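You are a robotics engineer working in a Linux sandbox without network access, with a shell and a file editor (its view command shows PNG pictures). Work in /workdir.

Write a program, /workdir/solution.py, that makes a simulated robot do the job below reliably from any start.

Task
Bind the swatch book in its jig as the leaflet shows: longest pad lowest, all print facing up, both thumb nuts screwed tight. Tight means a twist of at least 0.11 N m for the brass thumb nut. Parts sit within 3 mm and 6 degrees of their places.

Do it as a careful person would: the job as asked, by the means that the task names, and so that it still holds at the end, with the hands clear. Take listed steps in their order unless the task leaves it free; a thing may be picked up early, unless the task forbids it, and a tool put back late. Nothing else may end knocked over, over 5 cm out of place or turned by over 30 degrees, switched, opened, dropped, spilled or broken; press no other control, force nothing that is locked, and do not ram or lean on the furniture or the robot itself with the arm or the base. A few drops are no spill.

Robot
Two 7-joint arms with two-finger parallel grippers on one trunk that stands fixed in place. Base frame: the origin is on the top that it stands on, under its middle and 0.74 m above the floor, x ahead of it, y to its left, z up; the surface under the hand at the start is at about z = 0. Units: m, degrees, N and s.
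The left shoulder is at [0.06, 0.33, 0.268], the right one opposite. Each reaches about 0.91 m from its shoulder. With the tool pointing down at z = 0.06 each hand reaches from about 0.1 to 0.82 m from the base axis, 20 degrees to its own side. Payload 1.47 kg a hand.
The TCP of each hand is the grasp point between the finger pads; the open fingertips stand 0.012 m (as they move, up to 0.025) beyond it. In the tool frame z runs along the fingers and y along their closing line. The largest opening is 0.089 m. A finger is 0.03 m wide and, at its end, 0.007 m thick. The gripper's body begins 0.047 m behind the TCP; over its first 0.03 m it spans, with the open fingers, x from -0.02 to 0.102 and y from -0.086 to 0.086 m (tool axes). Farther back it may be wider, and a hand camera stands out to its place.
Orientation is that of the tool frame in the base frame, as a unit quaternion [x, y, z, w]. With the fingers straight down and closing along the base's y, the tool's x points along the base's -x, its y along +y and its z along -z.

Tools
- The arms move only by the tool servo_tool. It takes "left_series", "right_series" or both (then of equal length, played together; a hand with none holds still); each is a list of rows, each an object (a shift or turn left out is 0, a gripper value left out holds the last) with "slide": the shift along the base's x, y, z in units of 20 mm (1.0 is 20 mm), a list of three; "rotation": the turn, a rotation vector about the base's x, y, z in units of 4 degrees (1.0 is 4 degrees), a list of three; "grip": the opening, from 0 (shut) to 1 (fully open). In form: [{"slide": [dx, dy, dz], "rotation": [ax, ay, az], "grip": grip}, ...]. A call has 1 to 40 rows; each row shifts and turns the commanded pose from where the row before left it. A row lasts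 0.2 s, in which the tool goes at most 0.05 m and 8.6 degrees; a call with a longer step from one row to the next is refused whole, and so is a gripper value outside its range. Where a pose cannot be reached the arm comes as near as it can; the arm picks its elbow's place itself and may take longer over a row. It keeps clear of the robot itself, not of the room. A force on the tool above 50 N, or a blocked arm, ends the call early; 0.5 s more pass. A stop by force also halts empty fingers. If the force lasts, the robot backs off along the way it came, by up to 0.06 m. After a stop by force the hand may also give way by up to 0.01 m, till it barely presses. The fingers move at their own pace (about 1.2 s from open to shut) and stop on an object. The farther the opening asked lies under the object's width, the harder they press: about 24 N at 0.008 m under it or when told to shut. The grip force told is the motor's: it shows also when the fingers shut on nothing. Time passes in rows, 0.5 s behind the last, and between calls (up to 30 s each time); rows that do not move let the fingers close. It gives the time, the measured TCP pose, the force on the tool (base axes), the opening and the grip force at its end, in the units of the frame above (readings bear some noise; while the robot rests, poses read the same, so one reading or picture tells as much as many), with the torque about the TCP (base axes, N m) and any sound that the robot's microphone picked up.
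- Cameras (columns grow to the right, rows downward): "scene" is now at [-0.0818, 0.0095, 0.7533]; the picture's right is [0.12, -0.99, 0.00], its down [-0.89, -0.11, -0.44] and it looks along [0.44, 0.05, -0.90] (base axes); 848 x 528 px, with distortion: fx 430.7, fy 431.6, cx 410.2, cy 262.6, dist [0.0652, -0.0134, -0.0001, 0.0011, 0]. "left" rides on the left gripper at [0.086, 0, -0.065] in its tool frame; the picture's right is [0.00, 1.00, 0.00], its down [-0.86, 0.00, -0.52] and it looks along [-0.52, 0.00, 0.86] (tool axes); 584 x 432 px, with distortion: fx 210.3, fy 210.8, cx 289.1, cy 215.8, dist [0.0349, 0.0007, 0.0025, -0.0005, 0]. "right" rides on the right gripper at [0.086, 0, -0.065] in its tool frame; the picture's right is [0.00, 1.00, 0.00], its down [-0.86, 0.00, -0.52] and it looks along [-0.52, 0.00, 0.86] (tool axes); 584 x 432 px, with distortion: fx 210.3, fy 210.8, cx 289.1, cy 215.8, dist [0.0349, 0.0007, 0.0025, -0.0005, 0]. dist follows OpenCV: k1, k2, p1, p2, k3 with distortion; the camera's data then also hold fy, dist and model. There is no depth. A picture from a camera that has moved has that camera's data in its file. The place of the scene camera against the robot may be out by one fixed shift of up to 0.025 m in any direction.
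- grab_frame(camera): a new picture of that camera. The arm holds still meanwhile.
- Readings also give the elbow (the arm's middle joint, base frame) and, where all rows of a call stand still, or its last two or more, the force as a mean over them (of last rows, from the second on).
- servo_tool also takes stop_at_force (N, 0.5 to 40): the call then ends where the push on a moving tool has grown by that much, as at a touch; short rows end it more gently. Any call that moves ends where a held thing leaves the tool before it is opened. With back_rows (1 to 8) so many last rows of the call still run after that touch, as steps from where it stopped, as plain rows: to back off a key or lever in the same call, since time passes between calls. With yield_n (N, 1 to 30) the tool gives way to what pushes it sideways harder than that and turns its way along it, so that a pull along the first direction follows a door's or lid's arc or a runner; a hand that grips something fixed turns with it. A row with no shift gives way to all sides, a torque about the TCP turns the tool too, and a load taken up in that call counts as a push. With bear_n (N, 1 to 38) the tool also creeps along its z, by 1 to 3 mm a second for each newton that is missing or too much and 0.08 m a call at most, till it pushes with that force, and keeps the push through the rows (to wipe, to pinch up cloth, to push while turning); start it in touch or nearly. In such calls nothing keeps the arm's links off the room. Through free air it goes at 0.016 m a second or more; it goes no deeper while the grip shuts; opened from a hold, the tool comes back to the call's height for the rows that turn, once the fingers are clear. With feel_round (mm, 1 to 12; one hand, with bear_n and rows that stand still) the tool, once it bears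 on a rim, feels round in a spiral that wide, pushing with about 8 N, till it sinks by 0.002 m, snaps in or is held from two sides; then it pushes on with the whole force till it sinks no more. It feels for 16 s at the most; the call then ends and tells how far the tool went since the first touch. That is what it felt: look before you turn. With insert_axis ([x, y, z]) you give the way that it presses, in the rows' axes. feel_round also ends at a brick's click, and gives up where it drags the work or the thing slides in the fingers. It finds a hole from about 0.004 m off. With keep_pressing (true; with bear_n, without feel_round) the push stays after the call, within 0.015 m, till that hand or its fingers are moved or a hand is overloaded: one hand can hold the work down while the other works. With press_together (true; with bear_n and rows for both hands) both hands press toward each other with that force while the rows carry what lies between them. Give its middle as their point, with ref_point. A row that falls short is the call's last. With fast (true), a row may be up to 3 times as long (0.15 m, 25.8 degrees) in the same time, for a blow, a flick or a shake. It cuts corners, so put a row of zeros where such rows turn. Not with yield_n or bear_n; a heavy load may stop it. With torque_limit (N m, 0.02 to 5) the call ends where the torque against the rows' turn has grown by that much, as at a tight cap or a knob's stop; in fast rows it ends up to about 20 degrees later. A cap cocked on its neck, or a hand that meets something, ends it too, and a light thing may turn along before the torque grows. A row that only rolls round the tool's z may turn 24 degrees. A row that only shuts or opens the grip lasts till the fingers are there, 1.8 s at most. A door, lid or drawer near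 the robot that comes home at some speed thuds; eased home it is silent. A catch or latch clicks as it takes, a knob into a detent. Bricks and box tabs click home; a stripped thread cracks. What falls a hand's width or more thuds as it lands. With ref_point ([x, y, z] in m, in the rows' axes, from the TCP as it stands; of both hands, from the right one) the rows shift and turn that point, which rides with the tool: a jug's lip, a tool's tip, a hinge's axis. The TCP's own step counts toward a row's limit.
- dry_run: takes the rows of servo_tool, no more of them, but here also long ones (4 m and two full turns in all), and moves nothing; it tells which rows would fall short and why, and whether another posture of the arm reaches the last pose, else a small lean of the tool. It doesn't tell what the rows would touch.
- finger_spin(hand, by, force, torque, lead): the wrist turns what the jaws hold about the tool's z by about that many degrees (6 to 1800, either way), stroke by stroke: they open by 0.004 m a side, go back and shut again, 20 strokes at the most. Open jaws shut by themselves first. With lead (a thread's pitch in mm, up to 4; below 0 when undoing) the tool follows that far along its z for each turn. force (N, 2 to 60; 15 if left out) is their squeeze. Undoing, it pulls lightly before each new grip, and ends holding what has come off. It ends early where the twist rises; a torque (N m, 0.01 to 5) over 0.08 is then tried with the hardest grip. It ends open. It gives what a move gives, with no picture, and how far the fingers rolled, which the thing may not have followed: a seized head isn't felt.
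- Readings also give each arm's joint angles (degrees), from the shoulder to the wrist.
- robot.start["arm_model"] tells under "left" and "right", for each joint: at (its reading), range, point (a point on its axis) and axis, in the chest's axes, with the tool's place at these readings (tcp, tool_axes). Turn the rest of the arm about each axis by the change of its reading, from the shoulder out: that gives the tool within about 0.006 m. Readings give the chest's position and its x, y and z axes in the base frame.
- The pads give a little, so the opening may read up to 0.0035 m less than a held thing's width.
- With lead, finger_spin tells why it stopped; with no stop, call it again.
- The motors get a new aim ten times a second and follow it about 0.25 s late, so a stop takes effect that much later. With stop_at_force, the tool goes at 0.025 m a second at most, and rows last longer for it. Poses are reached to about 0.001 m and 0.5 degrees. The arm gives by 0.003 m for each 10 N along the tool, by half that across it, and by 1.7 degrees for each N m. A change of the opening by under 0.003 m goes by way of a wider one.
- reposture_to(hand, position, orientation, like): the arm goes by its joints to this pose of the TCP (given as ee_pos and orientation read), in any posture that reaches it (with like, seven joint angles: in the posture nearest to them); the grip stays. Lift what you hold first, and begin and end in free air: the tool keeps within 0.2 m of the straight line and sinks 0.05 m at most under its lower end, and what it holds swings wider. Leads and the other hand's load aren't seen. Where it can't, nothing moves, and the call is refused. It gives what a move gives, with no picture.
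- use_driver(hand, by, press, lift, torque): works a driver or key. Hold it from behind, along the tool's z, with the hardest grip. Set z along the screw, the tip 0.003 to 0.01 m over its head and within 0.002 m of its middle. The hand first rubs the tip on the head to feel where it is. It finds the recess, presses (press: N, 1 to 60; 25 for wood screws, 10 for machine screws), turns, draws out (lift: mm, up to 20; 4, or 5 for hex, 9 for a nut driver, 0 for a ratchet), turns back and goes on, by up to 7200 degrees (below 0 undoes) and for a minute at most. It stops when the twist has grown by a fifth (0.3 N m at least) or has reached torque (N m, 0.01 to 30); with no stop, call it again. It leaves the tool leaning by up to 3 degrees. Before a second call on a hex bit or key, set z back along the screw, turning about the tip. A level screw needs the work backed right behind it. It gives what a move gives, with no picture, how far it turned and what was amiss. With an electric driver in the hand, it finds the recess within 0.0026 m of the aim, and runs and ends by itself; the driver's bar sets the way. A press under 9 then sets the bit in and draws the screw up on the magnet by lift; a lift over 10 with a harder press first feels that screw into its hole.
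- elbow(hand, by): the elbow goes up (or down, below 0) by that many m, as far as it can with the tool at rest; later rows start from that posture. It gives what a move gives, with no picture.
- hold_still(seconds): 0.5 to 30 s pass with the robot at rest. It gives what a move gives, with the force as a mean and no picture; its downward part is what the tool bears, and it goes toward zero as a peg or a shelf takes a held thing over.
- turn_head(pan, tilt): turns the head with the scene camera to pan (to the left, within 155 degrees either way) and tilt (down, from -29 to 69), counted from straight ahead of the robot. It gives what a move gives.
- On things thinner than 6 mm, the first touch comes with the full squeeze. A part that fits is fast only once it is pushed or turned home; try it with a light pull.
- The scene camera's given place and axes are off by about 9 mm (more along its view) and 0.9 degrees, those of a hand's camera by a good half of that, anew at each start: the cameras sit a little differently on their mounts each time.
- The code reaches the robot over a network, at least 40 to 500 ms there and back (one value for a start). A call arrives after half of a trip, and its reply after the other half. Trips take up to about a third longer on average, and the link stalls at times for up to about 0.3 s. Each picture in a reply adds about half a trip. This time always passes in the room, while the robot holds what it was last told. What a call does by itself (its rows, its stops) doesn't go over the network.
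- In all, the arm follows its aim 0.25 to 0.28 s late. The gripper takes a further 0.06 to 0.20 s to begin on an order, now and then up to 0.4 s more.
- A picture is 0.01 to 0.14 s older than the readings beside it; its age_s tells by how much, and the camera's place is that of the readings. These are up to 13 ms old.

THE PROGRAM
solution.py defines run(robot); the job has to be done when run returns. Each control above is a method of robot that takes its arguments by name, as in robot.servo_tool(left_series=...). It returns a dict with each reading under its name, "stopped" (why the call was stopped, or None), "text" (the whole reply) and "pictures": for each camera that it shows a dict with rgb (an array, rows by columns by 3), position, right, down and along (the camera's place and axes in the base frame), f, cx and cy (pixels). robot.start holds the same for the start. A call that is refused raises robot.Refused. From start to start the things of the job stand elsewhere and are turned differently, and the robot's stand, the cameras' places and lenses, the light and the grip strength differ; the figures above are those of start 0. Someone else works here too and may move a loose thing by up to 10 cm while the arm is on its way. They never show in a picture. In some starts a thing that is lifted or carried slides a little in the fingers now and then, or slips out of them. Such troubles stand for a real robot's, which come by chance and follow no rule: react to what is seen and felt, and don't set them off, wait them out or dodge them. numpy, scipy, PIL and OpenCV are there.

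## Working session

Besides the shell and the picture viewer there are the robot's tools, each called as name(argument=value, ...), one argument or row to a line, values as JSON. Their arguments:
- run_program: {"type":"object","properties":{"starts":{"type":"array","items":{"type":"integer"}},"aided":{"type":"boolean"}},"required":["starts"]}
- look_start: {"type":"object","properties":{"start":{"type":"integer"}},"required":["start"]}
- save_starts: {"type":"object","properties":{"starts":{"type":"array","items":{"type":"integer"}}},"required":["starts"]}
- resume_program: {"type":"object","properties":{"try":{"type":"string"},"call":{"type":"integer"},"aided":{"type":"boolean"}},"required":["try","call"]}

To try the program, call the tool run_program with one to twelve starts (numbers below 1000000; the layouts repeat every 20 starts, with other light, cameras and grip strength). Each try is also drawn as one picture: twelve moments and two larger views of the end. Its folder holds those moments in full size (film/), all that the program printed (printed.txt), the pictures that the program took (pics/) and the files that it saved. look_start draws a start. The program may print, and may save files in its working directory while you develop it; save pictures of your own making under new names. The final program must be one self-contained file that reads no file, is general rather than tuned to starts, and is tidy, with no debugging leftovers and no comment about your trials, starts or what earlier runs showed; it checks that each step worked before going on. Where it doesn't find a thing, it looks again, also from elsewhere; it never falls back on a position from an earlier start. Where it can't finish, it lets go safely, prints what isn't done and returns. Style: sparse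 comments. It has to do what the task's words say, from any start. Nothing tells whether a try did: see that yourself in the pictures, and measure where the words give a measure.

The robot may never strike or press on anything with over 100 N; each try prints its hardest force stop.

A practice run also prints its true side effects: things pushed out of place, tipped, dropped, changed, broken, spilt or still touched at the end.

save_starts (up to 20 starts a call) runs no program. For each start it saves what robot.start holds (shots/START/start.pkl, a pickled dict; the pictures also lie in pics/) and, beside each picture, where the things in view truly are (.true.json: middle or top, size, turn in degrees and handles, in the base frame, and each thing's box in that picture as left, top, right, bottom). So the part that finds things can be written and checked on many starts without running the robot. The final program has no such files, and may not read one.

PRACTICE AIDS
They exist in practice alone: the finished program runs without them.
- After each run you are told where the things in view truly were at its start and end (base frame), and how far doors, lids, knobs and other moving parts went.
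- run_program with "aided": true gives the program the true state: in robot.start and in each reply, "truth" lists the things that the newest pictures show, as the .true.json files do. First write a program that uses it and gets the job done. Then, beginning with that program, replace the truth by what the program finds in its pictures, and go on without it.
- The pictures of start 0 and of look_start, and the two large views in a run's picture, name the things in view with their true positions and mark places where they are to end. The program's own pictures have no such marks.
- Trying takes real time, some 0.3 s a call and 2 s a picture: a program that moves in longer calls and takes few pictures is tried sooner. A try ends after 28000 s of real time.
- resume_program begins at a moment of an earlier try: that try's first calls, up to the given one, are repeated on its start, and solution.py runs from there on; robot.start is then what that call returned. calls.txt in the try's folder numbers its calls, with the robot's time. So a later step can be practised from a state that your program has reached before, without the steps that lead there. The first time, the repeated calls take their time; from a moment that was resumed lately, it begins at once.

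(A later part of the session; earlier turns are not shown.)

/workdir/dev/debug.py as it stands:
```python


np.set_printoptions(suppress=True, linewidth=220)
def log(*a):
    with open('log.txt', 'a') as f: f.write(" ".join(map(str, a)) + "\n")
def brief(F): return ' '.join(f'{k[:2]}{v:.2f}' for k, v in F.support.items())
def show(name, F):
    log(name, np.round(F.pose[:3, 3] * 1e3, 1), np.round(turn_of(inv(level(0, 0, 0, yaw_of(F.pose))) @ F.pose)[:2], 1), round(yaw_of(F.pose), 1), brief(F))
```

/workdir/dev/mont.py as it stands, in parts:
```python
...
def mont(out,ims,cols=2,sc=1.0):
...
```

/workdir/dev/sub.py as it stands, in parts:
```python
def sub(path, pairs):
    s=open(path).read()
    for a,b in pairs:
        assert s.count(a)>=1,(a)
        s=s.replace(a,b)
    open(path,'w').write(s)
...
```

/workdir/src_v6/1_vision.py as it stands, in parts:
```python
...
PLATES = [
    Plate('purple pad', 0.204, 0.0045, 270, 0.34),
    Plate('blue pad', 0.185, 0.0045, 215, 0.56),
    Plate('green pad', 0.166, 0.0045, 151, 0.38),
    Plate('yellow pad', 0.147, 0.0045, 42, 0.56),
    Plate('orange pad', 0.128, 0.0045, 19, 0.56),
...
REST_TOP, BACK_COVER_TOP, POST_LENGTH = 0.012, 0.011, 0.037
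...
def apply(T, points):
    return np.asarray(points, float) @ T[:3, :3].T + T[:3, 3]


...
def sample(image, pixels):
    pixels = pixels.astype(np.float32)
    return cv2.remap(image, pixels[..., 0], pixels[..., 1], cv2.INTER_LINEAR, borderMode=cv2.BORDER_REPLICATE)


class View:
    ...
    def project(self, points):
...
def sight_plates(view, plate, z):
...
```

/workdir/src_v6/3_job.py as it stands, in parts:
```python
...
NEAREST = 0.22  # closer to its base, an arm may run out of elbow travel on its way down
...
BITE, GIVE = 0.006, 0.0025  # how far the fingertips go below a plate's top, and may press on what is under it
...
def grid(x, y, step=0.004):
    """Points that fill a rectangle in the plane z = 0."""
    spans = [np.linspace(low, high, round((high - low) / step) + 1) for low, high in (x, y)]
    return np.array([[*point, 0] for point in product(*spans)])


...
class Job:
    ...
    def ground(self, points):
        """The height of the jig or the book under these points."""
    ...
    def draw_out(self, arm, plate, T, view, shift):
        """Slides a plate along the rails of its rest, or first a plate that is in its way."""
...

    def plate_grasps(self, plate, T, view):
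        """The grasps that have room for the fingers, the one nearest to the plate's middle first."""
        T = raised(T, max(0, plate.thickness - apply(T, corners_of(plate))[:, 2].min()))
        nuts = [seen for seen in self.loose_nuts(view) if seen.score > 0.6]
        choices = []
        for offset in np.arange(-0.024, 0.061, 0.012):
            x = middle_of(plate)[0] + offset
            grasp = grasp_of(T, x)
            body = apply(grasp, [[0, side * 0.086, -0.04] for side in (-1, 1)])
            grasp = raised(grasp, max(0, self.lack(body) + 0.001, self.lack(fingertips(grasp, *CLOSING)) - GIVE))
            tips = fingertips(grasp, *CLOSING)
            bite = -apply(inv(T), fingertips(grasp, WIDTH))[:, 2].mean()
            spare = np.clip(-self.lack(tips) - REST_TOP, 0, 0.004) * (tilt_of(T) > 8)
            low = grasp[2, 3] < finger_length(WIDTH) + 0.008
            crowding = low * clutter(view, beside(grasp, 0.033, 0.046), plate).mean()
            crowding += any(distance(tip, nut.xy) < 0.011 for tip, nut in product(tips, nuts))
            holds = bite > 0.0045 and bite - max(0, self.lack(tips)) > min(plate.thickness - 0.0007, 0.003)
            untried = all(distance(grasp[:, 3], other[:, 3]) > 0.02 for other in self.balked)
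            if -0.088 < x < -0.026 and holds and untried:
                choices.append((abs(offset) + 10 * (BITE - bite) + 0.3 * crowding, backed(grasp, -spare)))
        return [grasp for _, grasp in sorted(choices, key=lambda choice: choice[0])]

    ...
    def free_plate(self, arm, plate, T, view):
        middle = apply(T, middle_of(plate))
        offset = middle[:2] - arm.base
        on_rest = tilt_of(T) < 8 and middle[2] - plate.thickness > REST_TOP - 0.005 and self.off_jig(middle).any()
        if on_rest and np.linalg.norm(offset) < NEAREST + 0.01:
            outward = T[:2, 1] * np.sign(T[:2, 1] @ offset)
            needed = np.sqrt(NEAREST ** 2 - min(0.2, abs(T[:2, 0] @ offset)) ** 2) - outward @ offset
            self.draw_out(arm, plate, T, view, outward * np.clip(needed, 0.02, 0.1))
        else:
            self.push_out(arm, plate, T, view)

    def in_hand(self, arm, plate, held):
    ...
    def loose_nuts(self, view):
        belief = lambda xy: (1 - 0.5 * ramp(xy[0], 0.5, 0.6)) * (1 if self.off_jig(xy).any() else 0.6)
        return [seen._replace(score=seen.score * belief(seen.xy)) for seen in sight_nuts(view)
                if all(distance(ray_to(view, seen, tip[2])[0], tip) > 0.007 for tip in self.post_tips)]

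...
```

```bash
cd /workdir; cat runs/048_start54/printed.txt; ls runs/048_start54; ls runs/048_start54/pics | grep png | tr '\n' ' '; echo; wc -l runs/048_start54/calls.txt; cat dev/mont.py; cat dev/at.py; cat dev/chaos.py; cat dev/rec.sh
```

```text
Setback: the green pad slipped out of the fingers
Setback: the green pad was not gripped
Setback: the green pad was not gripped
Setback: the green pad was not gripped
Setback: the green pad was not gripped
Setback: the green pad was not gripped
Setback: the green pad was not gripped
Setback: the green pad slipped out of the fingers
Setback: the green pad slipped out of the fingers
Stopped: the green pad slipped out of the fingers. Not done: placing the green pad, placing the yellow pad, placing the orange pad, placing the pink pad, placing the front cover, tightening 2 of the 2 thumb nuts.
calls.txt
film
film.png
pics
printed.txt
solution.py
000_left.png 000_right.png 000_scene.png 005_scene.png 008_left.png 013_right.png 016_right.png 018_right.png 021_right.png 026_right.png 028_right.png 030_right.png 037_left.png 040_left.png 045_left.png 047_left.png 049_left.png 056_right.png 059_right.png 069_right.png 072_right.png 077_right.png 081_right.png 088_left.png 091_left.png 100_left.png 103_left.png 108_left.png 111_left.png 113_left.png 117_left.png 126_left.png 129_left.png 133_left.png 144_left.png 147_left.png 158_left.png 166_left.png 169_left.png 181_left.png 184_left.png 194_left.png 203_left.png 206_left.png 219_left.png 222_left.png 234_left.png 243_left.png 246_left.png 254_left.png 260_right.png 262_right.png 267_right.png 275_right.png 
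241 runs/048_start54/calls.txt
import sys,cv2,numpy as np
def mont(out,ims,cols=2,sc=1.0):
    ims=[cv2.imread(i) if isinstance(i,str) else i for i in ims]
    ims=[cv2.resize(i,None,fx=sc,fy=sc,interpolation=cv2.INTER_CUBIC if sc>1 else cv2.INTER_AREA) for i in ims]
    H=max(i.shape[0] for i in ims);W=max(i.shape[1] for i in ims)
    rows=-(-len(ims)//cols)
    o=np.zeros((rows*H,cols*W,3),np.uint8)
    for k,i in enumerate(ims):
        if i.ndim==2:i=np.dstack([i]*3)
        o[k//cols*H:k//cols*H+i.shape[0],k%cols*W:k%cols*W+i.shape[1]]=i
    cv2.imwrite(out,o)
if __name__=='__main__':
    mont(sys.argv[1],sys.argv[4:],int(sys.argv[2]),float(sys.argv[3]))
# at.py run out t1 t2 ... : the pictures taken first after these robot times
import sys,glob,os
sys.path.insert(0,'/workdir/dev')
from mont import mont
d=sys.argv[1]
ps=[f for f in sorted(glob.glob(d+'/pics/*.png')) if not os.path.basename(f).startswith('000')]
cs=[l.split() for l in open(d+'/calls.txt') if 'grab_frame' in l]
import re
ts=[float(re.search(r'([\d.]+) ?s',' '.join(c))[1]) for c in cs]
out=[]
for t in sys.argv[3:]:
    k=0
    if '+' in t: t,k=t.split('+')
    i=next(i for i,x in enumerate(ts) if x>=float(t))+int(k); out.append(ps[i]); print(ps[i],cs[i][:3])
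mont('v/a.png',out,int(sys.argv[2]),1.0 if len(out)<5 else 0.75)


def truth_of(robot, side, word):
    t = robot.grab_frame(camera=side).get('truth') or []
    t = t['things'] if isinstance(t, dict) and 'things' in t else t
    return [(x['centre'], x['yaw'], x['tilt'], x['foot_top_z']) for x in t if word in x['name']]


class Chaos(Job):
    DROPS = 2
    def thread(self, arm, plate, held):
        n = self.drops.get(plate.name, 0)
        if n >= self.DROPS:
            return Job.thread(self, arm, plate, held)
        self.drops[plate.name] = n + 1
        rng = self.rng
        target = raised(self.jigs[arm], POST_LENGTH + 0.03 + plate.thickness) @ inv(held)
        kind = rng.random()
        if kind < 0.7:
            away = arm.aim[:2, 3] - target[:2, 3]
            if np.linalg.norm(away) < 0.12: away = heading(rng.uniform(0, 360))
            off = away / np.linalg.norm(away) * rng.uniform(0, 0.11)
            target = pose((*off, 0)) @ target @ pose(turn=(0, 0, rng.normal(0, 10)))
        elif kind < 0.8:
            target = raised(target, -rng.uniform(0.005, 0.025))
        else:
            target = upright(clear_of_robot(arm.aim[:2, 3] + rng.normal(0, 0.04, 2)), 0.1, yaw_of(arm.aim) + rng.normal(0, 10))
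        arm.move(*arm.route(target))
        self.check_hold(arm, plate.name, WIDTH)
        v = rng.normal(0, 0.3, 2) * (rng.random() < 0.5)
        arm.note(self.robot.servo_tool(**{arm.side + '_series': [{'grip': OPEN, 'slide': [*v, 0.01]}, {'slide': [*v, 0.01]}, {}]}))
        self.carried = None
        self.hints[plate.name] = Sighting(1, arm.pose[:2, 3], yaw_of(arm.pose))
        arm.rise(0.13)
        t = truth_of(self.robot, arm.side, plate.name.split()[0])
        log('DROP', plate.name, n, 'calls', [(np.round((inv(self.jig) @ [*c, 1])[:3] * 1e3), y, ti, f) for c, y, ti, f in t])
        raise Setback('')

    def attempt(self, step, *a, tries=9):
        return Job.attempt(self, step, *a, tries=tries + 3)

    def fasten(self, side):
        raise Lost('end of test')


def run(robot):
    global print
    print = lambda *a: a[0].startswith('Setback') or __import__('builtins').print(*a)
    job = Chaos(robot)
    job.drops = {}
    job.rng = np.random.default_rng(int(abs(robot.start['pictures']['scene']['position'][0]) * 1e7))
    job.run()
#!/bin/bash
grep -E "DROP|slide|push|SETBACK .|grip|hover2|seat|pressed" $1/log.txt | grep -v stopped | sed -E 's/ +/ /g; s/array//g; s/ calls//; s/\[ /[/g; s/^ seat.*/ seat/; s/^ pressed.*/ press/; s/^ grip \[[^]]*\] ([0-9.]+).*/ grip \1/; s/^ hover2 \[[-0-9. ]+ ([-0-9.]+) ?\] (\[.*\]).*/ h2 z\1 \2/; s/^ (slide|push) [a-z]+ [a-z]+ \[[-0-9. ]+ ([-0-9.]+) ?\]/ \1 z\2/; s/SETBACK the [a-z]+ (pad|cover)/!!/; s/ (pad|cover) / /' | cut -c1-75 | awk '/DROP/{printf "\n"} {printf "%s |", $0}' | cut -c1-${2:-420}; echo
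```

```bash
cd /workdir; cut -c1-170 runs/048_start54/calls.txt | sed -n 84,135p; python3 dev/mont.py v/a.png 3 0.8 runs/048_start54/pics/{108,111,113,117,126,133,144,166,184}_left.png
```

```text
84 135.8 s servo_tool
85 137.0 s servo_tool
86 141.6 s servo_tool
87 141.9 s grab_frame
88 143.4 s servo_tool
89 145.1 s servo_tool
90 145.4 s grab_frame
91 148.6 s servo_tool
92 148.9 s grab_frame
93 149.7 s dry_run
94 151.1 s servo_tool
95 151.4 s grab_frame
96 151.9 s dry_run
97 153.4 s servo_tool
98 155.4 s servo_tool
99 156.5 s servo_tool
100 158.7 s servo_tool
101 159.8 s servo_tool
102 162.1 s servo_tool
103 162.4 s grab_frame
104 164.1 s servo_tool
105 165.4 s servo_tool
106 165.7 s grab_frame
107 166.5 s dry_run
108 167.9 s servo_tool
109 168.2 s grab_frame
110 168.8 s dry_run
111 170.2 s servo_tool
112 172.2 s servo_tool
113 173.8 s servo_tool
114 175.2 s servo_tool
115 177.3 s servo_tool
116 178.4 s servo_tool
117 179.8 s servo_tool
118 181.2 s servo_tool
119 181.4 s grab_frame
120 182.1 s dry_run
121 183.6 s servo_tool
122 183.8 s grab_frame
123 184.4 s dry_run
124 185.8 s servo_tool
125 187.8 s servo_tool
126 189.4 s servo_tool
127 190.6 s servo_tool
128 193.0 s servo_tool
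129 194.2 s servo_tool
130 195.6 s servo_tool
131 196.9 s servo_tool
132 197.1 s grab_frame
133 200.4 s servo_tool
134 200.6 s dry_run
135 202.0 s servo_tool
```

View /workdir/v/a.png

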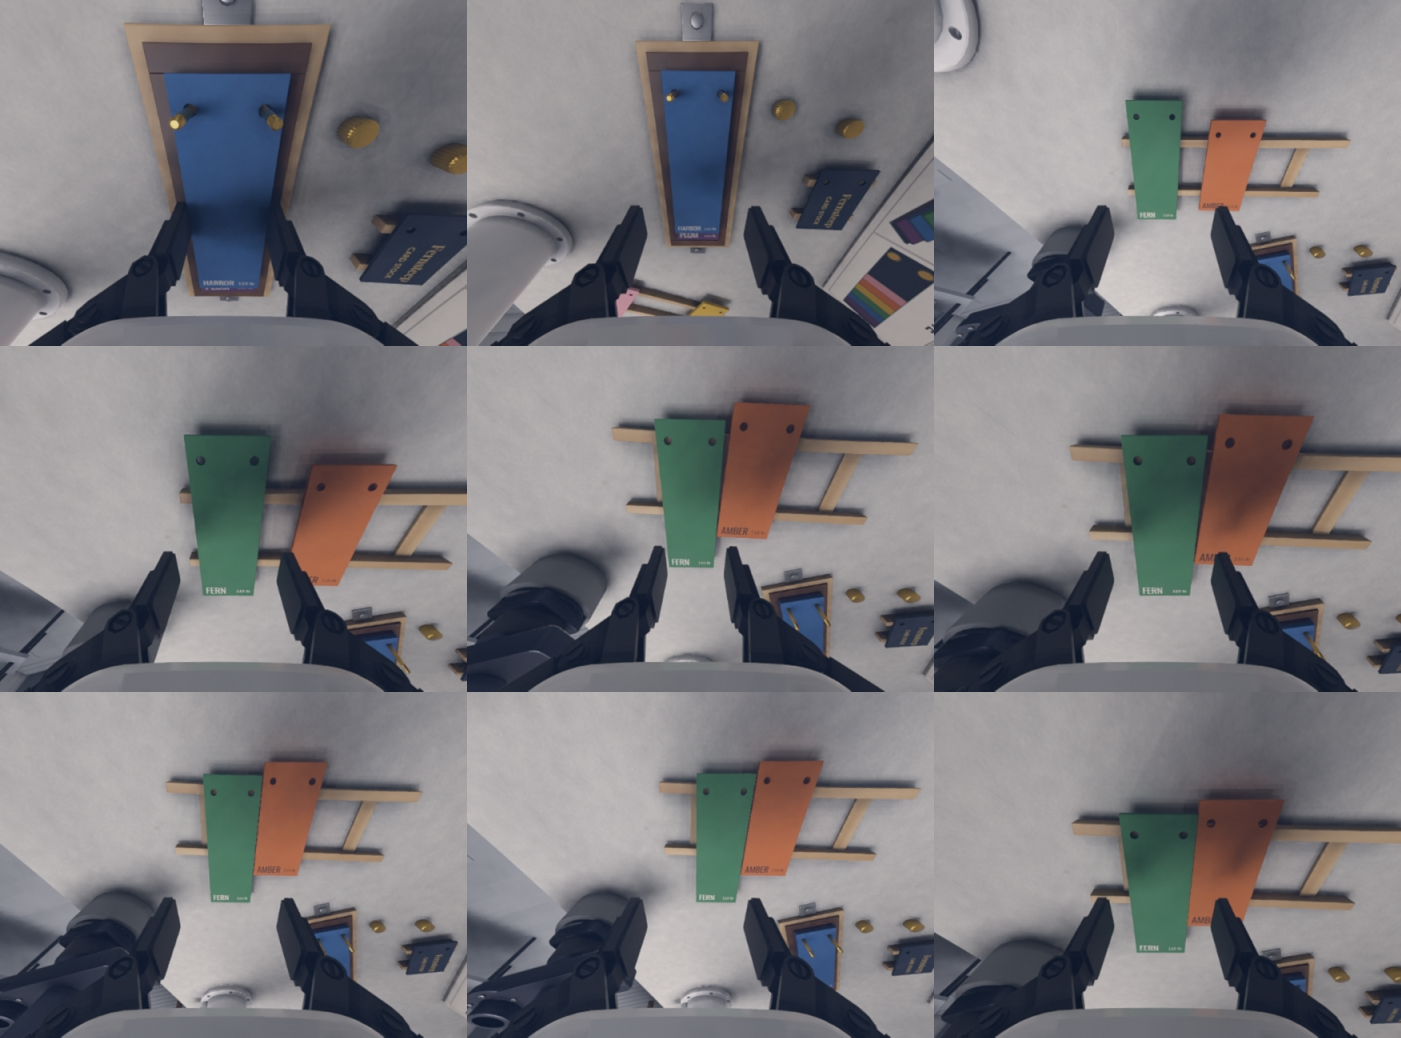

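```bash
cd /workdir; for s in 44 45 47 49 50 52; do echo "== $s"; cat runs/048_start$s/printed.txt; done; python3 - <<'E'
import sys; sys.path.insert(0,'dev')
from util import *
d='runs/048_start49'
fs=[f for f in sorted(glob.glob(d+'/pics/*.png'))]
print(len(fs)); print(' '.join(os.path.basename(f)[:5] for f in fs))
mont('v/a.png',fs[26:50],6,0.45)
E
```

```text
== 44
Setback: the purple pad slipped out of the fingers
The swatch book is bound and both thumb nuts are tight.
== 45
Setback: the pink pad slipped out of the fingers
Setback: the thumb nut has moved
The swatch book is bound and both thumb nuts are tight.
== 47
Setback: the yellow pad slipped out of the fingers
Setback: the orange pad slipped out of the fingers
Setback: the orange pad slipped out of the fingers
Setback: the thumb nut has moved
The swatch book is bound and both thumb nuts are tight.
== 49
Setback: the blue pad slipped out of the fingers
Setback: the blue pad has moved
Setback: the green pad was not gripped
Setback: the green pad was not gripped
Setback: the green pad was not gripped
Setback: the thumb nut slipped out of the fingers
Setback: the thumb nut slipped out of the fingers
Setback: the thumb nut slipped out of the fingers
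Setback: the thumb nut slipped out of the fingers
Setback: the thumb nut slipped out of the fingers
Setback: the thumb nut slipped out of the fingers
The swatch book is bound and both thumb nuts are tight.
== 50
Setback: the purple pad slipped out of the fingers
Setback: the thumb nut has moved
The swatch book is bound and both thumb nuts are tight.
== 52
Setback: the purple pad slipped out of the fingers
The swatch book is bound and both thumb nuts are tight.
143
000_l 000_r 000_s 005_s 008_l 013_r 016_r 018_r 020_r 025_r 028_r 030_r 037_l 042_l 044_l 047_l 049_l 055_r 059_r 067_r 071_r 080_r 084_r 090_l 094_l 102_l 109_r 111_r 114_r 118_r 122_r 125_r 128_r 137_r 140_r 149_r 152_r 158_l 160_l 164_l 176_l 178_l 186_l 195_l 197_l 201_l 212_l 214_l 229_l 233_l 242_l 245_l 253_l 262_l 265_l 272_l 275_l 280_l 283_l 288_r 292_r 300_r 303_r 309_r 312_r 317_l 321_l 328_l 331_l 335_l 338_l 344_r 347_r 354_r 358_r 362_r 367_r 369_r 372_r 380_r 383_r 387_r 390_r 396_r 404_r 406_r 408_r 412_r 414_r 416_r 420_r 442_r 444_r 449_l 451_l 453_l 457_l 459_l 461_l 465_l 470_l 472_l 474_l 476_l 480_l 482_l 484_l 488_l 492_l 494_l 496_l 498_l 500_l 513_l 515_l 517_l 519_l 533_l 535_l 537_l 539_l 552_l 554_l 556_l 558_l 560_l 572_l 577_r 579_r 582_r 584_r 599_l 604_r 606_r 609_r 611_r 624_r 626_r 628_r 632_r 634_r 636_r 640_r
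```

View /workdir/v/a.png

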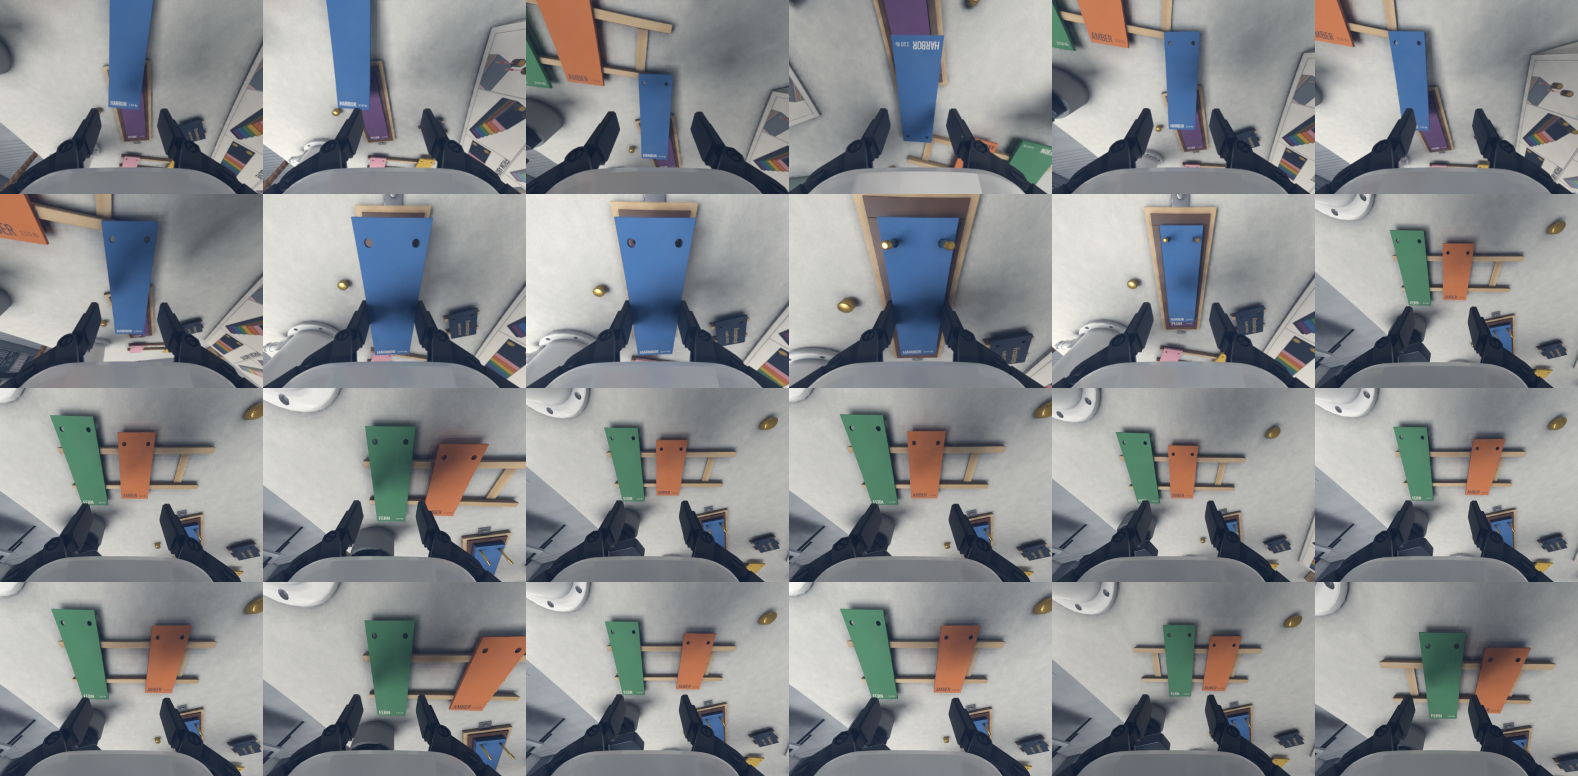

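```bash
cd /workdir; cp -r src src_v6_bak 2>/dev/null; python3 - <<'E'
import sys; sys.path.insert(0,'dev')
from sub import *
sub('src/3_job.py', [
("""    def plate_grasps(self, plate, T, view):
""", """    def neighbours(self, view, plate):
        \"\"\"A test that tells of points whether one of them lies under the top of another plate on a rest.\"\"\"
        others = np.zeros_like(view.clear)
        for other in PLATES[len(self.bound):]:
            for seen in sight_plates(view, other, REST_TOP + other.thickness)[:other != plate]:
                cv2.drawContours(others, [seen.outline], 0, int(seen.score > 0.4), -1)

        def test(points):
            over = sample(others, view.project(points * [1, 1, 0] + [0, 0, REST_TOP + plate.thickness])[None])[0] > 0
            return np.any(over & (points[:, 2] < REST_TOP + GIVE) & (self.ground(points) == 0))
        return test

    def plate_grasps(self, plate, T, view):
"""),
("""        nuts = [seen for seen in self.loose_nuts(view) if seen.score > 0.6]
        choices = []
""", """        nuts = [seen for seen in self.loose_nuts(view) if seen.score > 0.6]
        blocked, choices = self.neighbours(view, plate), []
"""),
("""            if -0.088 < x < -0.026 and holds and untried:
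""", """            if -0.088 < x < -0.026 and holds and untried and not blocked(tips):
"""),
("""        if on_rest and np.linalg.norm(offset) < NEAREST + 0.01:
""", """        blocked, flank = self.neighbours(view, plate), grid((-0.09, -0.025), (0.033, 0.046)) - [0, 0, BITE]
        flanked = [side for side in (-1, 1) if blocked(apply(T, flank * [1, side, 1]))]
        log('  free', on_rest, flanked, round(np.linalg.norm(offset), 3))  #D
        if on_rest and np.linalg.norm(offset) < NEAREST + 0.01:
"""),
("""            self.draw_out(arm, plate, T, view, outward * np.clip(needed, 0.02, 0.1))
""", """            self.draw_out(arm, plate, T, view, outward * np.clip(needed, 0.02, 0.1))
        elif on_rest and flanked:
            self.draw_out(arm, plate, T, view, -0.024 * flanked[0] * T[:2, 1])
"""),
("tries=9):", "tries=16):"),
])
E
./build.sh; cat dev/sub.py | head -20
```

```text
def sub(path, pairs):
    s=open(path).read()
    for a,b in pairs:
        assert s.count(a)>=1,(a)
        s=s.replace(a,b)
    open(path,'w').write(s)
def between(path, a, b, new):
    s=open(path).read()
    i=s.index(a); j=s.index(b,i) if b else len(s)
    open(path,'w').write(s[:i]+new+s[j:])
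```

run_program(
  starts=[54,49],
)

```text
start 54: the program ran to its end; ended at 845 s after 328 calls; force stops 0; side effects: none; picture: runs/049_start54/film.png
truly, at the start (base frame, m): purple card pad middle [0.233, -0.542, 0.014], turned -118.0 degrees; blue card pad middle [0.36, 0.033, 0.014], turned -112.0 degrees; green card pad middle [0.193, 0.1, 0.014], turned -112.0 degrees; yellow card pad middle [0.312, -0.585, 0.014], turned -118.0 degrees; orange card pad middle [0.276, 0.066, 0.014], turned -112.0 degrees; pink card pad middle [0.153, -0.5, 0.014], turned -118.0 degrees; front cover middle [0.471, -0.26, 0.014], turned -91.0 degrees; brass thumb nut middle [0.457, -0.173, 0.007], turned -98.0 degrees; brass thumb nut middle [0.389, -0.155, 0.007], turned 131.0 degrees; card rest middle [0.233, -0.542, 0.006], turned -118.0 degrees; leaflet middle [0.636, -0.261, 0.133], turned -91.0 degrees; card rest middle [0.276, 0.066, 0.006], turned -112.0 degrees; cover rest middle [0.471, -0.26, 0.006], turned -91.0 degrees; cover board carton middle [0.7, 0.21, 0.045], turned -88.0 degrees; back cover middle [0.31, -0.23, 0.028], turned -90.0 degrees
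truly, at the end (base frame, m): purple card pad middle [0.31, -0.227, 0.013], turned -90.0 degrees; blue card pad middle [0.309, -0.218, 0.018], turned -90.0 degrees; green card pad middle [0.309, -0.208, 0.022], turned -90.0 degrees; yellow card pad middle [0.309, -0.199, 0.027], turned -90.0 degrees; orange card pad middle [0.309, -0.189, 0.031], turned -90.0 degrees; pink card pad middle [0.309, -0.18, 0.036], turned -90.0 degrees; front cover middle [0.309, -0.17, 0.039], turned -90.0 degrees; brass thumb nut middle [0.329, -0.141, 0.047], turned -154.0 degrees; brass thumb nut middle [0.291, -0.141, 0.047], turned 31.0 degrees; card rest middle [0.233, -0.542, 0.006], turned -118.0 degrees
Setback: the green pad slipped out of the fingers
The swatch book is bound and both thumb nuts are tight.

start 49: the program ran to its end; ended at 1089 s after 645 calls; force stops 0; side effects: none; picture: runs/049_start49/film.png
truly, at the start (base frame, m): purple card pad middle [0.309, -0.459, 0.014], turned -106.0 degrees; blue card pad middle [0.269, 0.086, 0.014], turned -110.0 degrees; green card pad middle [0.099, 0.148, 0.014], turned -110.0 degrees; yellow card pad middle [0.395, -0.484, 0.014], turned -106.0 degrees; orange card pad middle [0.184, 0.117, 0.014], turned -110.0 degrees; pink card pad middle [0.222, -0.434, 0.014], turned -106.0 degrees; front cover middle [0.425, -0.269, 0.014], turned -68.0 degrees; brass thumb nut middle [0.168, -0.167, 0.007], turned -80.0 degrees; brass thumb nut middle [0.366, 0.141, 0.007], turned 113.0 degrees; cover rest middle [0.425, -0.269, 0.006], turned -68.0 degrees; leaflet middle [0.606, -0.231, 0.133], turned -86.0 degrees; card rest middle [0.309, -0.459, 0.006], turned -106.0 degrees; back cover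 middle [0.26, -0.18, 0.028], turned -90.0 degrees; card rest middle [0.184, 0.117, 0.006], turned -110.0 degrees; binding post carton middle [0.63, -0.61, 0.025], turned -95.0 degrees; cover board carton middle [0.65, 0.26, 0.045], turned -88.0 degrees
truly, at the end (base frame, m): purple card pad middle [0.261, -0.177, 0.013], turned -90.0 degrees; blue card pad middle [0.261, -0.167, 0.018], turned -90.0 degrees; green card pad middle [0.261, -0.157, 0.022], turned -90.0 degrees; yellow card pad middle [0.261, -0.148, 0.027], turned -90.0 degrees; orange card pad middle [0.261, -0.139, 0.031], turned -90.0 degrees; pink card pad middle [0.261, -0.129, 0.036], turned -90.0 degrees; front cover middle [0.261, -0.119, 0.039], turned -90.0 degrees; brass thumb nut middle [0.28, -0.091, 0.047], turned -39.0 degrees; brass thumb nut middle [0.242, -0.091, 0.047], turned 125.0 degrees; card rest middle [0.309, -0.459, 0.006], turned -106.0 degrees
Setback: the blue pad was not gripped
Setback: the blue pad was not gripped
Setback: the blue pad was not gripped
Setback: the blue pad was not gripped
Setback: the blue pad was not gripped
Setback: the blue pad was not gripped
Setback: the blue pad was not gripped
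Setback: the green pad was not gripped
Setback: the green pad was not gripped
Setback: the green pad was not gripped
Setback: the green pad was not gripped
Setback: the green pad was not gripped
Setback: the green pad was not gripped
Setback: the green pad was not gripped
Setback: the green pad was not gripped
Setback: the yellow pad slipped out of the fingers
Setback: the orange pad was not gripped
Setback: the orange pad was not gripped
Setback: the orange pad was not gripped
The swatch book is bound and both thumb nuts are tight.
```

```bash
cd /workdir; grep -n -v -E "^ +flat|print" runs/049_start49/log.txt | sed -E 's/ +/ /g' | cut -c1-210 | sed -n 1,130p
```

```text
1:back cover lap 0 0.82 [ 0.259 -0.183] 90
2: jig? [258.3 -87.4 11. ] [-0. -0.] 89.7 he1.00 po0.61 si0.98 ta0.00
3: jig? [ 257.4 -265.3 11. ] [-0. -0.] -90.3 he0.00 po0.00 si0.98 ta0.94
4: jig? [258.4 -86.6 11. ] [-0. -0.] 89.7 he1.00 po0.64 si1.00 ta0.00
5: jig? [ 257.4 -264.6 11. ] [-0. -0.] -90.3 he0.00 po0.00 si1.00 ta1.00
6:jig right [259.5 -90.6 11. ] [0. 0.] 90.1 he0.98 po0.98 si0.97 ta1.00
7: mount [ 0.56 6.29 -4.94] [-0.21 0.29 -0.38]
8: jig? [255.9 -84.1 11. ] [-0. 0.] 89.8 he1.00 po0.14 si0.80 ta1.00
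9: jig? [ 255.4 -262.1 11. ] [ 0. -0.] -90.1 he1.00 po0.00 si0.85 ta1.00
10:jig left [259.8 -90.4 11. ] [0. 0.] 89.9 he0.96 po0.97 si0.98 ta1.00
11: mount [ 6.21 0.51 -16.52] [-0.32 -0.45 -0.25]
12:purple pad lap 0 0.74 [ 0.306 -0.446] 73
13: hover1 [ 331.6 -376.4 16.7] [ 1.2 -0.5] 74.0 he0.94 ho1.00 si0.95
17: low [ 332. -376.5 16.5] [ 0. -0.] 73.9 he0.50 ho0.95 si0.93
18: grip [0. 0.7 0.2] 0.058 [0.1 0. 0.6]
19: held [ 0.2 -0.1 -15.5] [-0.6 -0.1 0.1] off [ 0.9 0. 71.4] he1.00 ho0.93 si1.00 0.058
20: held [ 0. -0.1 -15.3] [0.2 0.1 0.1] off [-0.3 -0.4 51.7] he0.94 ho0.97 si0.96 0.058
21: right 84.4 [ 0.2602 -0.177 0.0602] [ 0.5 0.5 -0.6] ['stopped in row 8 (right hand): the force on the tool changed by as much as was asked; the commanded pose now l']
22: down to 29.5 29.5 [ 0.5 0.5 -0.6]
23: right 91.5 [ 0.2583 -0.1769 0.0327] [-0.3 -0.4 0.4] ['stopped in row 32 (right hand): the force on the tool changed by as much as was asked; the commanded pose now ']
24: down to 2.0 2.0 [-0.3 -0.4 0.4]
25: lowered [0.1 1.2 6.5] he0.89 ho0.75 si0.96
26: release at 2.0 [-0.3 -0.4 0.4]
27: posts [0.44 0.52] po0.86
28: seat [-0.4 0.7 -0.2] [ 0. 0.2 -0.1] he1.00 ho0.78 si0.98
30:blue pad lap 0 0.79 [0.265 0.094] 71
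31: hover1 [294.2 158.8 16.9] [0.4 0.5] 69.9 he1.00 ho1.00 si0.98
35: low [294.4 158.7 16.5] [-0. 0.] 69.9 he1.00 ho1.00 si1.00
36: grip [-0.5 0.2 -2.4] 0.0534 [-1.3 0.8 5.8]
37:SETBACK the blue pad was not gripped
38:blue pad lap 0 1 [0.268 0.087] 70
39: hover1 [294.3 158.4 16.5] [1.3 0.4] 69.9 he1.00 ho1.00 si0.98
43: low [294.3 158.4 16.5] [ 0. -0.] 69.9 he0.50 ho0.97 si0.95
44: grip [-0.2 -0. -2.5] 0.0536 [-1.1 -0.4 6.1]
45:SETBACK the blue pad was not gripped
46:blue pad lap 0 1 [0.268 0.087] 70
47: hover1 [294.3 158.3 16.7] [ 1. -0.2] 69.8 he1.00 ho1.00 si0.98
51: low [294.3 158.4 16.5] [0. 0.] 69.8 he0.50 ho1.00 si0.98
52: grip [-0.2 0.7 -2.3] 0.0535 [-1. 1.4 5.4]
53:SETBACK the blue pad was not gripped
54:blue pad lap 0 1 [0.268 0.087] 70
55: hover1 [295. 158.1 17.1] [0.7 0.1] 69.8 he1.00 ho1.00 si0.98
58: free True [] 0.321
59: cost 0.05
60: push blue pad [0.23 0.106 0.001] [ 0.022 -0.013]
61: dragged 0 [ 0.022 -0.012 -0. ] [-0.4 0.8 0.4]
62:blue pad lap 0 1 [0.29 0.074] 70
63: hover1 [316.3 147.6 16. ] [2.3 0.3] 69.9 he1.00 ho1.00 si1.00
67: low [316.7 147.6 16.5] [0. 0.] 70.0 he1.00 ho0.93 si0.98
68: grip [-0.4 -1.1 0.1] 0.0532 [ 0.1 -0.1 0.1]
69:SETBACK the blue pad was not gripped
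70:blue pad lap 0 1 [0.29 0.076] 70
71: hover1 [318.5 145.7 16.1] [0.2 0. ] 72.2 he1.00 ho1.00 si0.98
75: low [318.7 145.6 16.5] [0. 0.] 72.3 he0.39 ho0.95 si0.98
76: grip [-0. -0.1 0.4] 0.0531 [ 0.6 -0.5 0.6]
77:SETBACK the blue pad was not gripped
78:blue pad lap 0 1 [0.295 0.073] 72
79: hover1 [322.7 144.5 16.9] [ 1.9 -0. ] 71.6 he1.00 ho1.00 si0.98
83: low [322.5 144.3 16.5] [0. 0.] 71.6 he0.61 ho1.00 si0.98
84: grip [-0.6 1.2 -2.5] 0.0539 [-1.9 1.2 5.8]
85:SETBACK the blue pad was not gripped
86:blue pad lap 0 1 [0.298 0.072] 72
87: hover1 [323.9 144. 16.4] [ 1.1 -0.2] 71.2 he1.00 ho0.95 si1.00
90: free True [] 0.352
91: cost 0.05
92: push blue pad [0.259 0.085 0.014] [ 0.024 -0.008]
93: dragged 0 [ 0.024 -0.008 0.001] [-0.9 0.7 -0.2]
94:blue pad lap 0 1 [0.323 0.064] 71
95: hover1 [323.8 143.6 15.3] [ 3. -0.8] 71.0 he1.00 ho0.97 si0.97
99: low [324. 143.6 16.5] [0. 0.] 71.2 he1.00 ho1.00 si0.95
100: grip [ 0.3 -0.4 -0.4] 0.0531 [ 0.3 -0.5 -0.3]
101:SETBACK the blue pad was not gripped
102:blue pad lap 0 1 [0.299 0.071] 71
103: hover1 [325.9 143.2 16.5] [ 0.7 -0.7] 70.7 he1.00 ho1.00 si0.97
107: low [325.9 142.8 16.5] [0. 0.] 70.8 he0.50 ho0.97 si0.98
108: grip [0.3 0.9 0.6] 0.0578 [0. 0.4 0.4]
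109: held [ 0.1 -0.1 -14.9] [0.1 0.3 0.1] off [ 0.7 -1.7 70.7] he0.72 ho0.97 si1.00 0.0578
110: held [ -0. -0.1 -14.8] [0.1 0.3 0.1] off [-0.8 -0.3 51.8] he0.72 ho1.00 si0.98 0.0578
111: left 226.9 [ 0.2585 -0.1428 0.0604] [ 0.5 -0.7 0.7] ['stopped in row 7 (left hand): the force on the tool changed by as much as was asked; the commanded pose now li']
112: down to 30.1 25.6 [ 0.5 -0.7 0.7]
113: down to 4.7 0.2 [0.1 0. 0.2]
114: lowered [-0.2 -0.4 9.2] he0.00 ho0.80 si0.98
115: release at 0.1 [0.1 0. 0.2]
116: posts [ 0.19 -0.51] po1.00
117: seat [-0.1 0.2 0. ] [-0. 0.2 -0.4] he1.00 ho0.82 si1.00
119:green pad lap 0 0.81 [0.091 0.15 ] 70
120: hover1 [121.6 211.9 14.7] [ 1.8 -0.9] 69.4 he1.00 ho0.93 si0.97
122: dry left [0.099 0.149 0.032] 70 left hand would fall short: row 4 (row 4: joint 4, 7 at its end (1 is at the shoulder); short by 0.033 m and 0.0 degrees; another posture of
124: low [122.2 211.1 16.5] [0. 0.] 69.9 he1.00 ho1.00 si0.93
125: dry left [0.099 0.148 0.032] 70 left hand would fall short: row 4 (row 4: joint 4, 7 at its end (1 is at the shoulder); short by 0.035 m and 0.0 degrees; another posture of
126: dry left [0.103 0.159 0.032] 70 left hand would fall short: row 3, 4 (row 3: joint 4, 7 at its end (1 is at the shoulder); short by 0.016 m and 0.0 degrees; another posture
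127: grip [-1.6 1.7 -3. ] 0.0538 [-1.6 1.4 7. ]
128:SETBACK the green pad was not gripped
129:green pad lap 0 1 [0.099 0.149] 70
130: hover1 [122.7 211. 14.3] [ 2.5 -1. ] 69.5 he0.94 ho1.00 si0.97
132: dry left [0.104 0.159 0.032] 70 left hand would fall short: row 4, 5 (row 4: joint 4, 7 at its end (1 is at the shoulder); short by 0.011 m and 0.0 degrees; another posture
133: dry left [0.108 0.171 0.032] 70 left hand would fall short: row 4, 5 (row 4: joint 4, 7 at its end (1 is at the shoulder); short by 0.023 m and 0.0 degrees; another posture
134: dry left [0.113 0.182 0.032] 70 left hand would fall short: row 4, 5 (row 4: joint 4, 7 at its end (1 is at the shoulder); short by 0.031 m and 0.0 degrees; another posture
135: free True [] 0.186
136:orange pad lap 0 0.82 [0.177 0.119] 71
137: hover1 [200.1 162.7 16.9] [0.1 1.5] 69.8 he0.94 ho1.00 si0.98
139: slide orange pad [0.184 0.118 0.017] [ 0.049 -0.018]
140: left 268.9 [0.1838 0.1182 0.0372] [0.2 0.6 1. ] ['stopped in row 19 (left hand): the force on the tool changed by as much as was asked; the commanded pose now l']
141: dragged 0 [ 0.05 -0.017 -0.004] [-3.1 0.9 6.2]
142:green pad lap 0 1 [0.1 0.148] 70
143: hover1 [122.6 211.2 14.6] [ 1.9 -0.5] 69.6 he1.00 ho0.93 si0.98
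145: dry left [0.1 0.148 0.032] 70 left hand would fall short: row 4 (row 4: joint 4, 7 at its end (1 is at the shoulder); short by 0.024 m and 0.0 degrees; another posture of
146: dry left [0.104 0.16 0.032] 70 left hand would fall short: row 4, 5 (row 4: joint 4, 7 at its end (1 is at the shoulder); short by 0.01 m and 0.0 degrees; another posture 
148: low [123.8 210.7 16.5] [-0. 0.] 69.9 he1.00 ho0.97 si0.95
149: dry left [0.101 0.148 0.032] 70 left hand would fall short: row 4 (row 4: joint 4, 7 at its end (1 is at the shoulder); short by 0.024 m and 0.0 degrees; another posture of
150: grip [-1.1 0.3 -2.5] 0.0536 [-1. 1.4 6. ]
151:SETBACK the green pad was not gripped
152:green pad lap 0 1 [0.1 0.148] 70
153: hover1 [123. 210.7 14.4] [ 2.2 -0.5] 69.6 he1.00 ho0.95 si0.98
155: dry left [0.104 0.159 0.032] 70 left hand would fall short: row 4, 5 (row 4: joint 4, 7 at its end (1 is at the shoulder); short by 0.011 m and 0.0 degrees; another posture
156: dry left [0.109 0.17 0.032] 70 left hand would fall short: row 4, 5 (row 4: joint 4, 7 at its end (1 is at the shoulder); short by 0.021 m and 0.0 degrees; another posture
157: dry left [0.113 0.182 0.032] 70 left hand would fall short: row 4, 5 (row 4: joint 4, 7 at its end (1 is at the shoulder); short by 0.031 m and 0.0 degrees; another posture
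158: free True [] 0.187
159: slide green pad [0.1 0.148 0.016] [ 0.05 -0.018]
160: dry left [0.15 0.129 0.041] 70 left hand would fall short: row 3 (row 3: joint 4, 7 at its end (1 is at the shoulder); short by 0.02 m and 0.0 degrees; another posture of 
161: left 305.4 [0.1101 0.1447 0.0367] [0.9 0. 0.4] ['stopped in row 19 (left hand): the force on the tool changed by as much as was asked; the commanded pose now l']
162: dragged 25 [ 0.049 -0.017 -0.002] [-1.9 -1.1 4.7]
163:green pad lap 0 1 [0.15 0.129] 70
164: hover1 [174. 193.2 16.4] [2. 0.3] 68.8 he1.00 ho1.00 si0.95
168: low [174.2 192.6 16.5] [0. 0.] 68.8 he0.94 ho0.97 si0.95
169: grip [-1.2 0.5 -3.9] 0.0459 [-0.7 1.2 10.6]
170: SHORT left [0.15 0.13 0.067] [-0.0003 0.0017 -0.0041] [56.4, -36.9, 13.5, 178.0, 12.8, 38.8, 126.1]
171:SETBACK the green pad was not gripped
172:green pad lap 0 1 [0.15 0.131] 69
173: hover1 [179.4 189.6 16.7] [-0. 0.2] 68.9 he1.00 ho1.00 si0.97
```

```bash
cd /workdir; grep -n -E "grip|pressed|held|down to|release|seat|nut depth|slide|push|SETB" runs/049_start49/log.txt | sed -E 's/ +/ /g' | cut -c1-150 | sed -n 38,130p; echo; grep -h -A1 "^jig left" runs/04[1-9]*/log.txt | grep mount | sed -E 's/ +/ /g' | tr '\n' ';' | cut -c1-2000
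```

```text
171:SETBACK the green pad was not gripped
178: grip [-0.1 0.4 -2.1] 0.0545 [-1.3 2. 6.7]
179:SETBACK the green pad was not gripped
188: slide orange pad [0.231 0.099 0.017] [ 0.026 -0.01 ]
197: grip [-0.7 0.8 -2.4] 0.054 [-1.4 2.7 8.6]
198:SETBACK the green pad was not gripped
205: grip [-1.1 0.8 -2.4] 0.0536 [-1. 1.9 6.2]
206:SETBACK the green pad was not gripped
212: slide green pad [0.157 0.126 0.017] [ 0.019 -0.007]
221: grip [-1.5 0.7 -3.8] 0.0443 [-1.7 0.3 11.7]
223:SETBACK the green pad was not gripped
230: grip [-1.1 0.4 -2.2] 0.0538 [-1. 2.2 6.7]
231:SETBACK the green pad was not gripped
238: push green pad [0.22 0.106 0.001] [-0.025 0.005]
247: grip [-1.2 0.5 0.6] 0.0579 [0. 0.8 2.5]
248: held [ -0.2 -0.2 -15.5] [-0. 0.2 0.2] off [-1.2 -3. 70.6] he0.61 ho0.95 si0.98 0.0579
249: held [ -0. -0.2 -15.3] [0.1 0.3 0.2] off [ 0. 0.5 51.7] he0.67 ho0.93 si0.98 0.0579
250: down to 9.5 0.5 [-0.3 0.9 -0.8]
252: release at 0.6 [-0.3 0.9 -0.8]
254: seat [ 0.2 -0.4 0.2] [-0.1 0.7 -0.1] he1.00 ho0.80 si1.00
262: grip [-0.1 0.1 -0.3] 0.0579 [-0.2 -1.1 0.2]
263: right 465.5 [ 0.3789 -0.4447 0.1013] [ 0. 0.7 -0.7] ['stopped in row 7 (right hand): the held thing left the tool; the commanded pose is now the 
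264:SETBACK the yellow pad slipped out of the fingers
271: grip [ 0.5 0.3 -0.2] 0.0579 [ 0. -0.1 0.3]
272: held [ 0.1 -0.1 -15.7] [-0.1 0.4 -0. ] off [-1.1 -0.6 70.6] he0.39 ho0.97 si1.00 0.0579
273: held [ -0.1 -0.1 -15.4] [ 0.1 0.6 -0. ] off [-0.8 -0.2 51.9] he0.56 ho0.97 si0.98 0.0579
274: down to 14.7 1.2 [-0.2 -0.5 1.6]
276: release at 1.1 [-0.2 -0.5 1.6]
278: seat [0.1 0.3 0.5] [ 0.3 0.1 -0. ] he1.00 ho0.93 si1.00
286: left 510.6 [0.2566 0.088 0.0353] [0.8 0.2 0.2] ['stopped in row 1 (left hand): the held thing left the tool; the commanded pose is now the measur
287: grip [-0.9 -0.3 -3.1] 0.0527 [0.8 0.2 0.2]
288:SETBACK the orange pad was not gripped
295: grip [ 0.1 0.9 -2.7] 0.0537 [-1.7 2.2 6.2]
296:SETBACK the orange pad was not gripped
303: push orange pad [0.229 0.104 0.001] [ 0.022 -0.012]
311: grip [ 0.6 -0.4 -0.5] 0.0531 [-0.1 -1.3 0.5]
312:SETBACK the orange pad was not gripped
319: grip [-0.3 0.3 0.7] 0.0579 [-0.2 -0.2 0.2]
320: held [ 0.5 -0.1 -14.9] [-0.2 0.1 0.2] off [ 1. -1. 71.6] he0.67 ho0.88 si0.98 0.0579
321: held [ -0.1 -0.1 -15. ] [-0.1 0.1 0.1] off [-0.5 -0.2 50.7] he0.83 ho0.93 si0.98 0.0579
323: down to 29.4 11.4 [ 0.4 0.4 -0.6]
324: down to 18.6 0.6 [-0.1 -0.9 -0.4]
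326: release at 1.1 [-0.1 -0.9 -0.4]
328: seat [-0.1 0.2 0.2] [ 0.2 -0.3 -0.1] he0.94 ho0.72 si1.00
336: grip [-0.2 -0.3 0. ] 0.0577 [-0.1 -0.1 0.1]
337: held [ -0.1 -0.1 -15.6] [-0.4 0.2 0.1] off [ 0.2 -0. 71.7] he1.00 ho1.00 si0.95 0.0577
338: held [ 0. -0.1 -15.6] [-0.3 0.1 0.1] off [ 0.6 0.7 50.9] he1.00 ho1.00 si0.88 0.0577
339: down to 24.0 1.5 [0.1 0.4 0.2]
341: release at 1.3 [0.1 0.4 0.2]
343: seat [-0.4 -0.2 0.8] [0.4 0.4 0.2] he1.00 ho0.70 si1.00
351: grip [ 0.5 -0.1 -0.4] 0.0578 [ 0. -0.6 -0.1]
352: held [ 0. -0.2 -15.7] [ 0.5 -0.1 -0.4] off [-0.9 -0.1 71.2] he1.00 ho0.78 si1.00 ta0.89 0.0578
353: held [ 0.2 -0.2 -15.6] [ 0.5 -0.2 -0.3] off [ 0.2 0.2 49.7] he0.61 ho0.95 si1.00 ta1.00 0.0578
355: down to 36.1 9.1 [-0.8 0.1 0.4]
356: down to 29.8 2.8 [-1. -0.3 0.3]
358: release at 3.0 [-1. -0.3 0.3]
360: seat [0.1 0.6 1.7] [-2. -0.3 0.7] he1.00 ho0.68 si1.00 ta0.94
362: pressed to 1.3 [-0.6 0.3 1.3]
363: pressed to 0.8 [-3.1 -3.3 10.4]
365: seat [0.3 0.2 1.9] [-2.1 -0.3 0.8] he1.00 ho0.55 si0.97 ta1.00
375: nut depth [ 0.01 0.33 -2.72] [-0.9 -0.3 0. ]
376: nut depth [ 0.01 0.33 -2.72] [-0.9 -0.3 0. ]
392: nut depth [-0.74 0.25 -2.81] [-0.8 -1.3 -0.5]
393: nut depth [-0.74 0.25 -2.81] [-0.8 -1.3 -0.5]

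 mount [ 2.02 1.1 -11.3 ] [-0.24 0.19 -0.33]; mount [ 1.24 -0.04 8.77] [-0.19 0.17 -0.42]; mount [ 3.86 0.14 -4.46] [ 0.02 0.25 -0.1 ]; mount [ 0.52 4.44 -6.48] [-0.23 -0.04 -0.57]; mount [-2.13 -0.66 1.75] [-0.43 0.32 0.1 ]; mount [ -0.32 2.24 -10.32] [-0.42 0.92 -0.64]; mount [ 6.35 -0.99 0.06] [-0.34 0.1 -0.3 ]; mount [ 1.3 5.31 -3.07] [-0.08 0.36 -0.09]; mount [ 2.12 -2.76 10.21] [-0.17 0. -0.12]; mount [ 0.49 -3.04 2.02] [-0.29 0.93 0.19]; mount [ 4.32 0.26 -9.13] [-0.86 0.28 0.06]; mount [ 4.19 -2.56 6.45] [-0.18 -0.15 0.14]; mount [-6.67 5.07 -6.32] [-0.24 -0.18 0.12]; mount [6.36 1.93 2.55] [ 0.41 -0.48 -0.11]; mount [-2.32 3.18 -8.21] [ 0.67 -0.71 0.8 ]; mount [-1.08 5.79 -7.34] [-0.41 0.18 -0.05]; mount [ 0.29 5.58 11.16] [-0.34 0.3 0.36]; mount [-1.06 -2.57 -6.54] [-0.04 0.03 0.01]; mount [ -0.79 5.17 -12.42] [-0.09 -0.31 -0.19]; mount [ 0.72 0.18 -5.51] [-0.13 0.41 -0.01]; mount [-5.64 3.03 -4.52] [-0.19 -0.2 -0.36]; mount [ 4.31 0.01 -9.17] [-0.93 0.25 0.14]; mount [-6.14 5.93 -6.75] [-0.06 -0.34 0.07]; mount [ 0.87 0.39 -5.62] [-0.08 0.41 -0.04]; mount [-5.75 3.19 -4.64] [-0.17 -0.16 -0.54]; mount [2.1 2.38 4.48] [-0.08 0.39 -0.4 ]; mount [ 3.92 -2.43 6.8 ] [-0.16 -0.06 -0.01]; mount [-5.41 3.13 -4.38] [-0.17 -0.25 -0.38]; mount [1.67 2.33 4.52] [-0.06 0.42 -0.26]; mount [ 4.1 -2.38 6.36] [-0.12 -0.06 -0.07]; mount [-0.98 2.46 -2.72] [ 0.22 -0.74 0.16]; mount [-5.71 3.27 -4.54] [-0.13 -0.15 -0.59]; mount [ 2.15 -2.63 10.2 ] [-0.17 -0.03 -0.15]; mount [-4.21 5.02 -3.65] [ 0.2 -0.53 0.14]; mount [ 6.21 0.51 -16.52] [-0.32 -0.45 -0.25]; mount [ 2.19 -0.91 -10.52] [ 0.6 -0.08 -0.18];
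```

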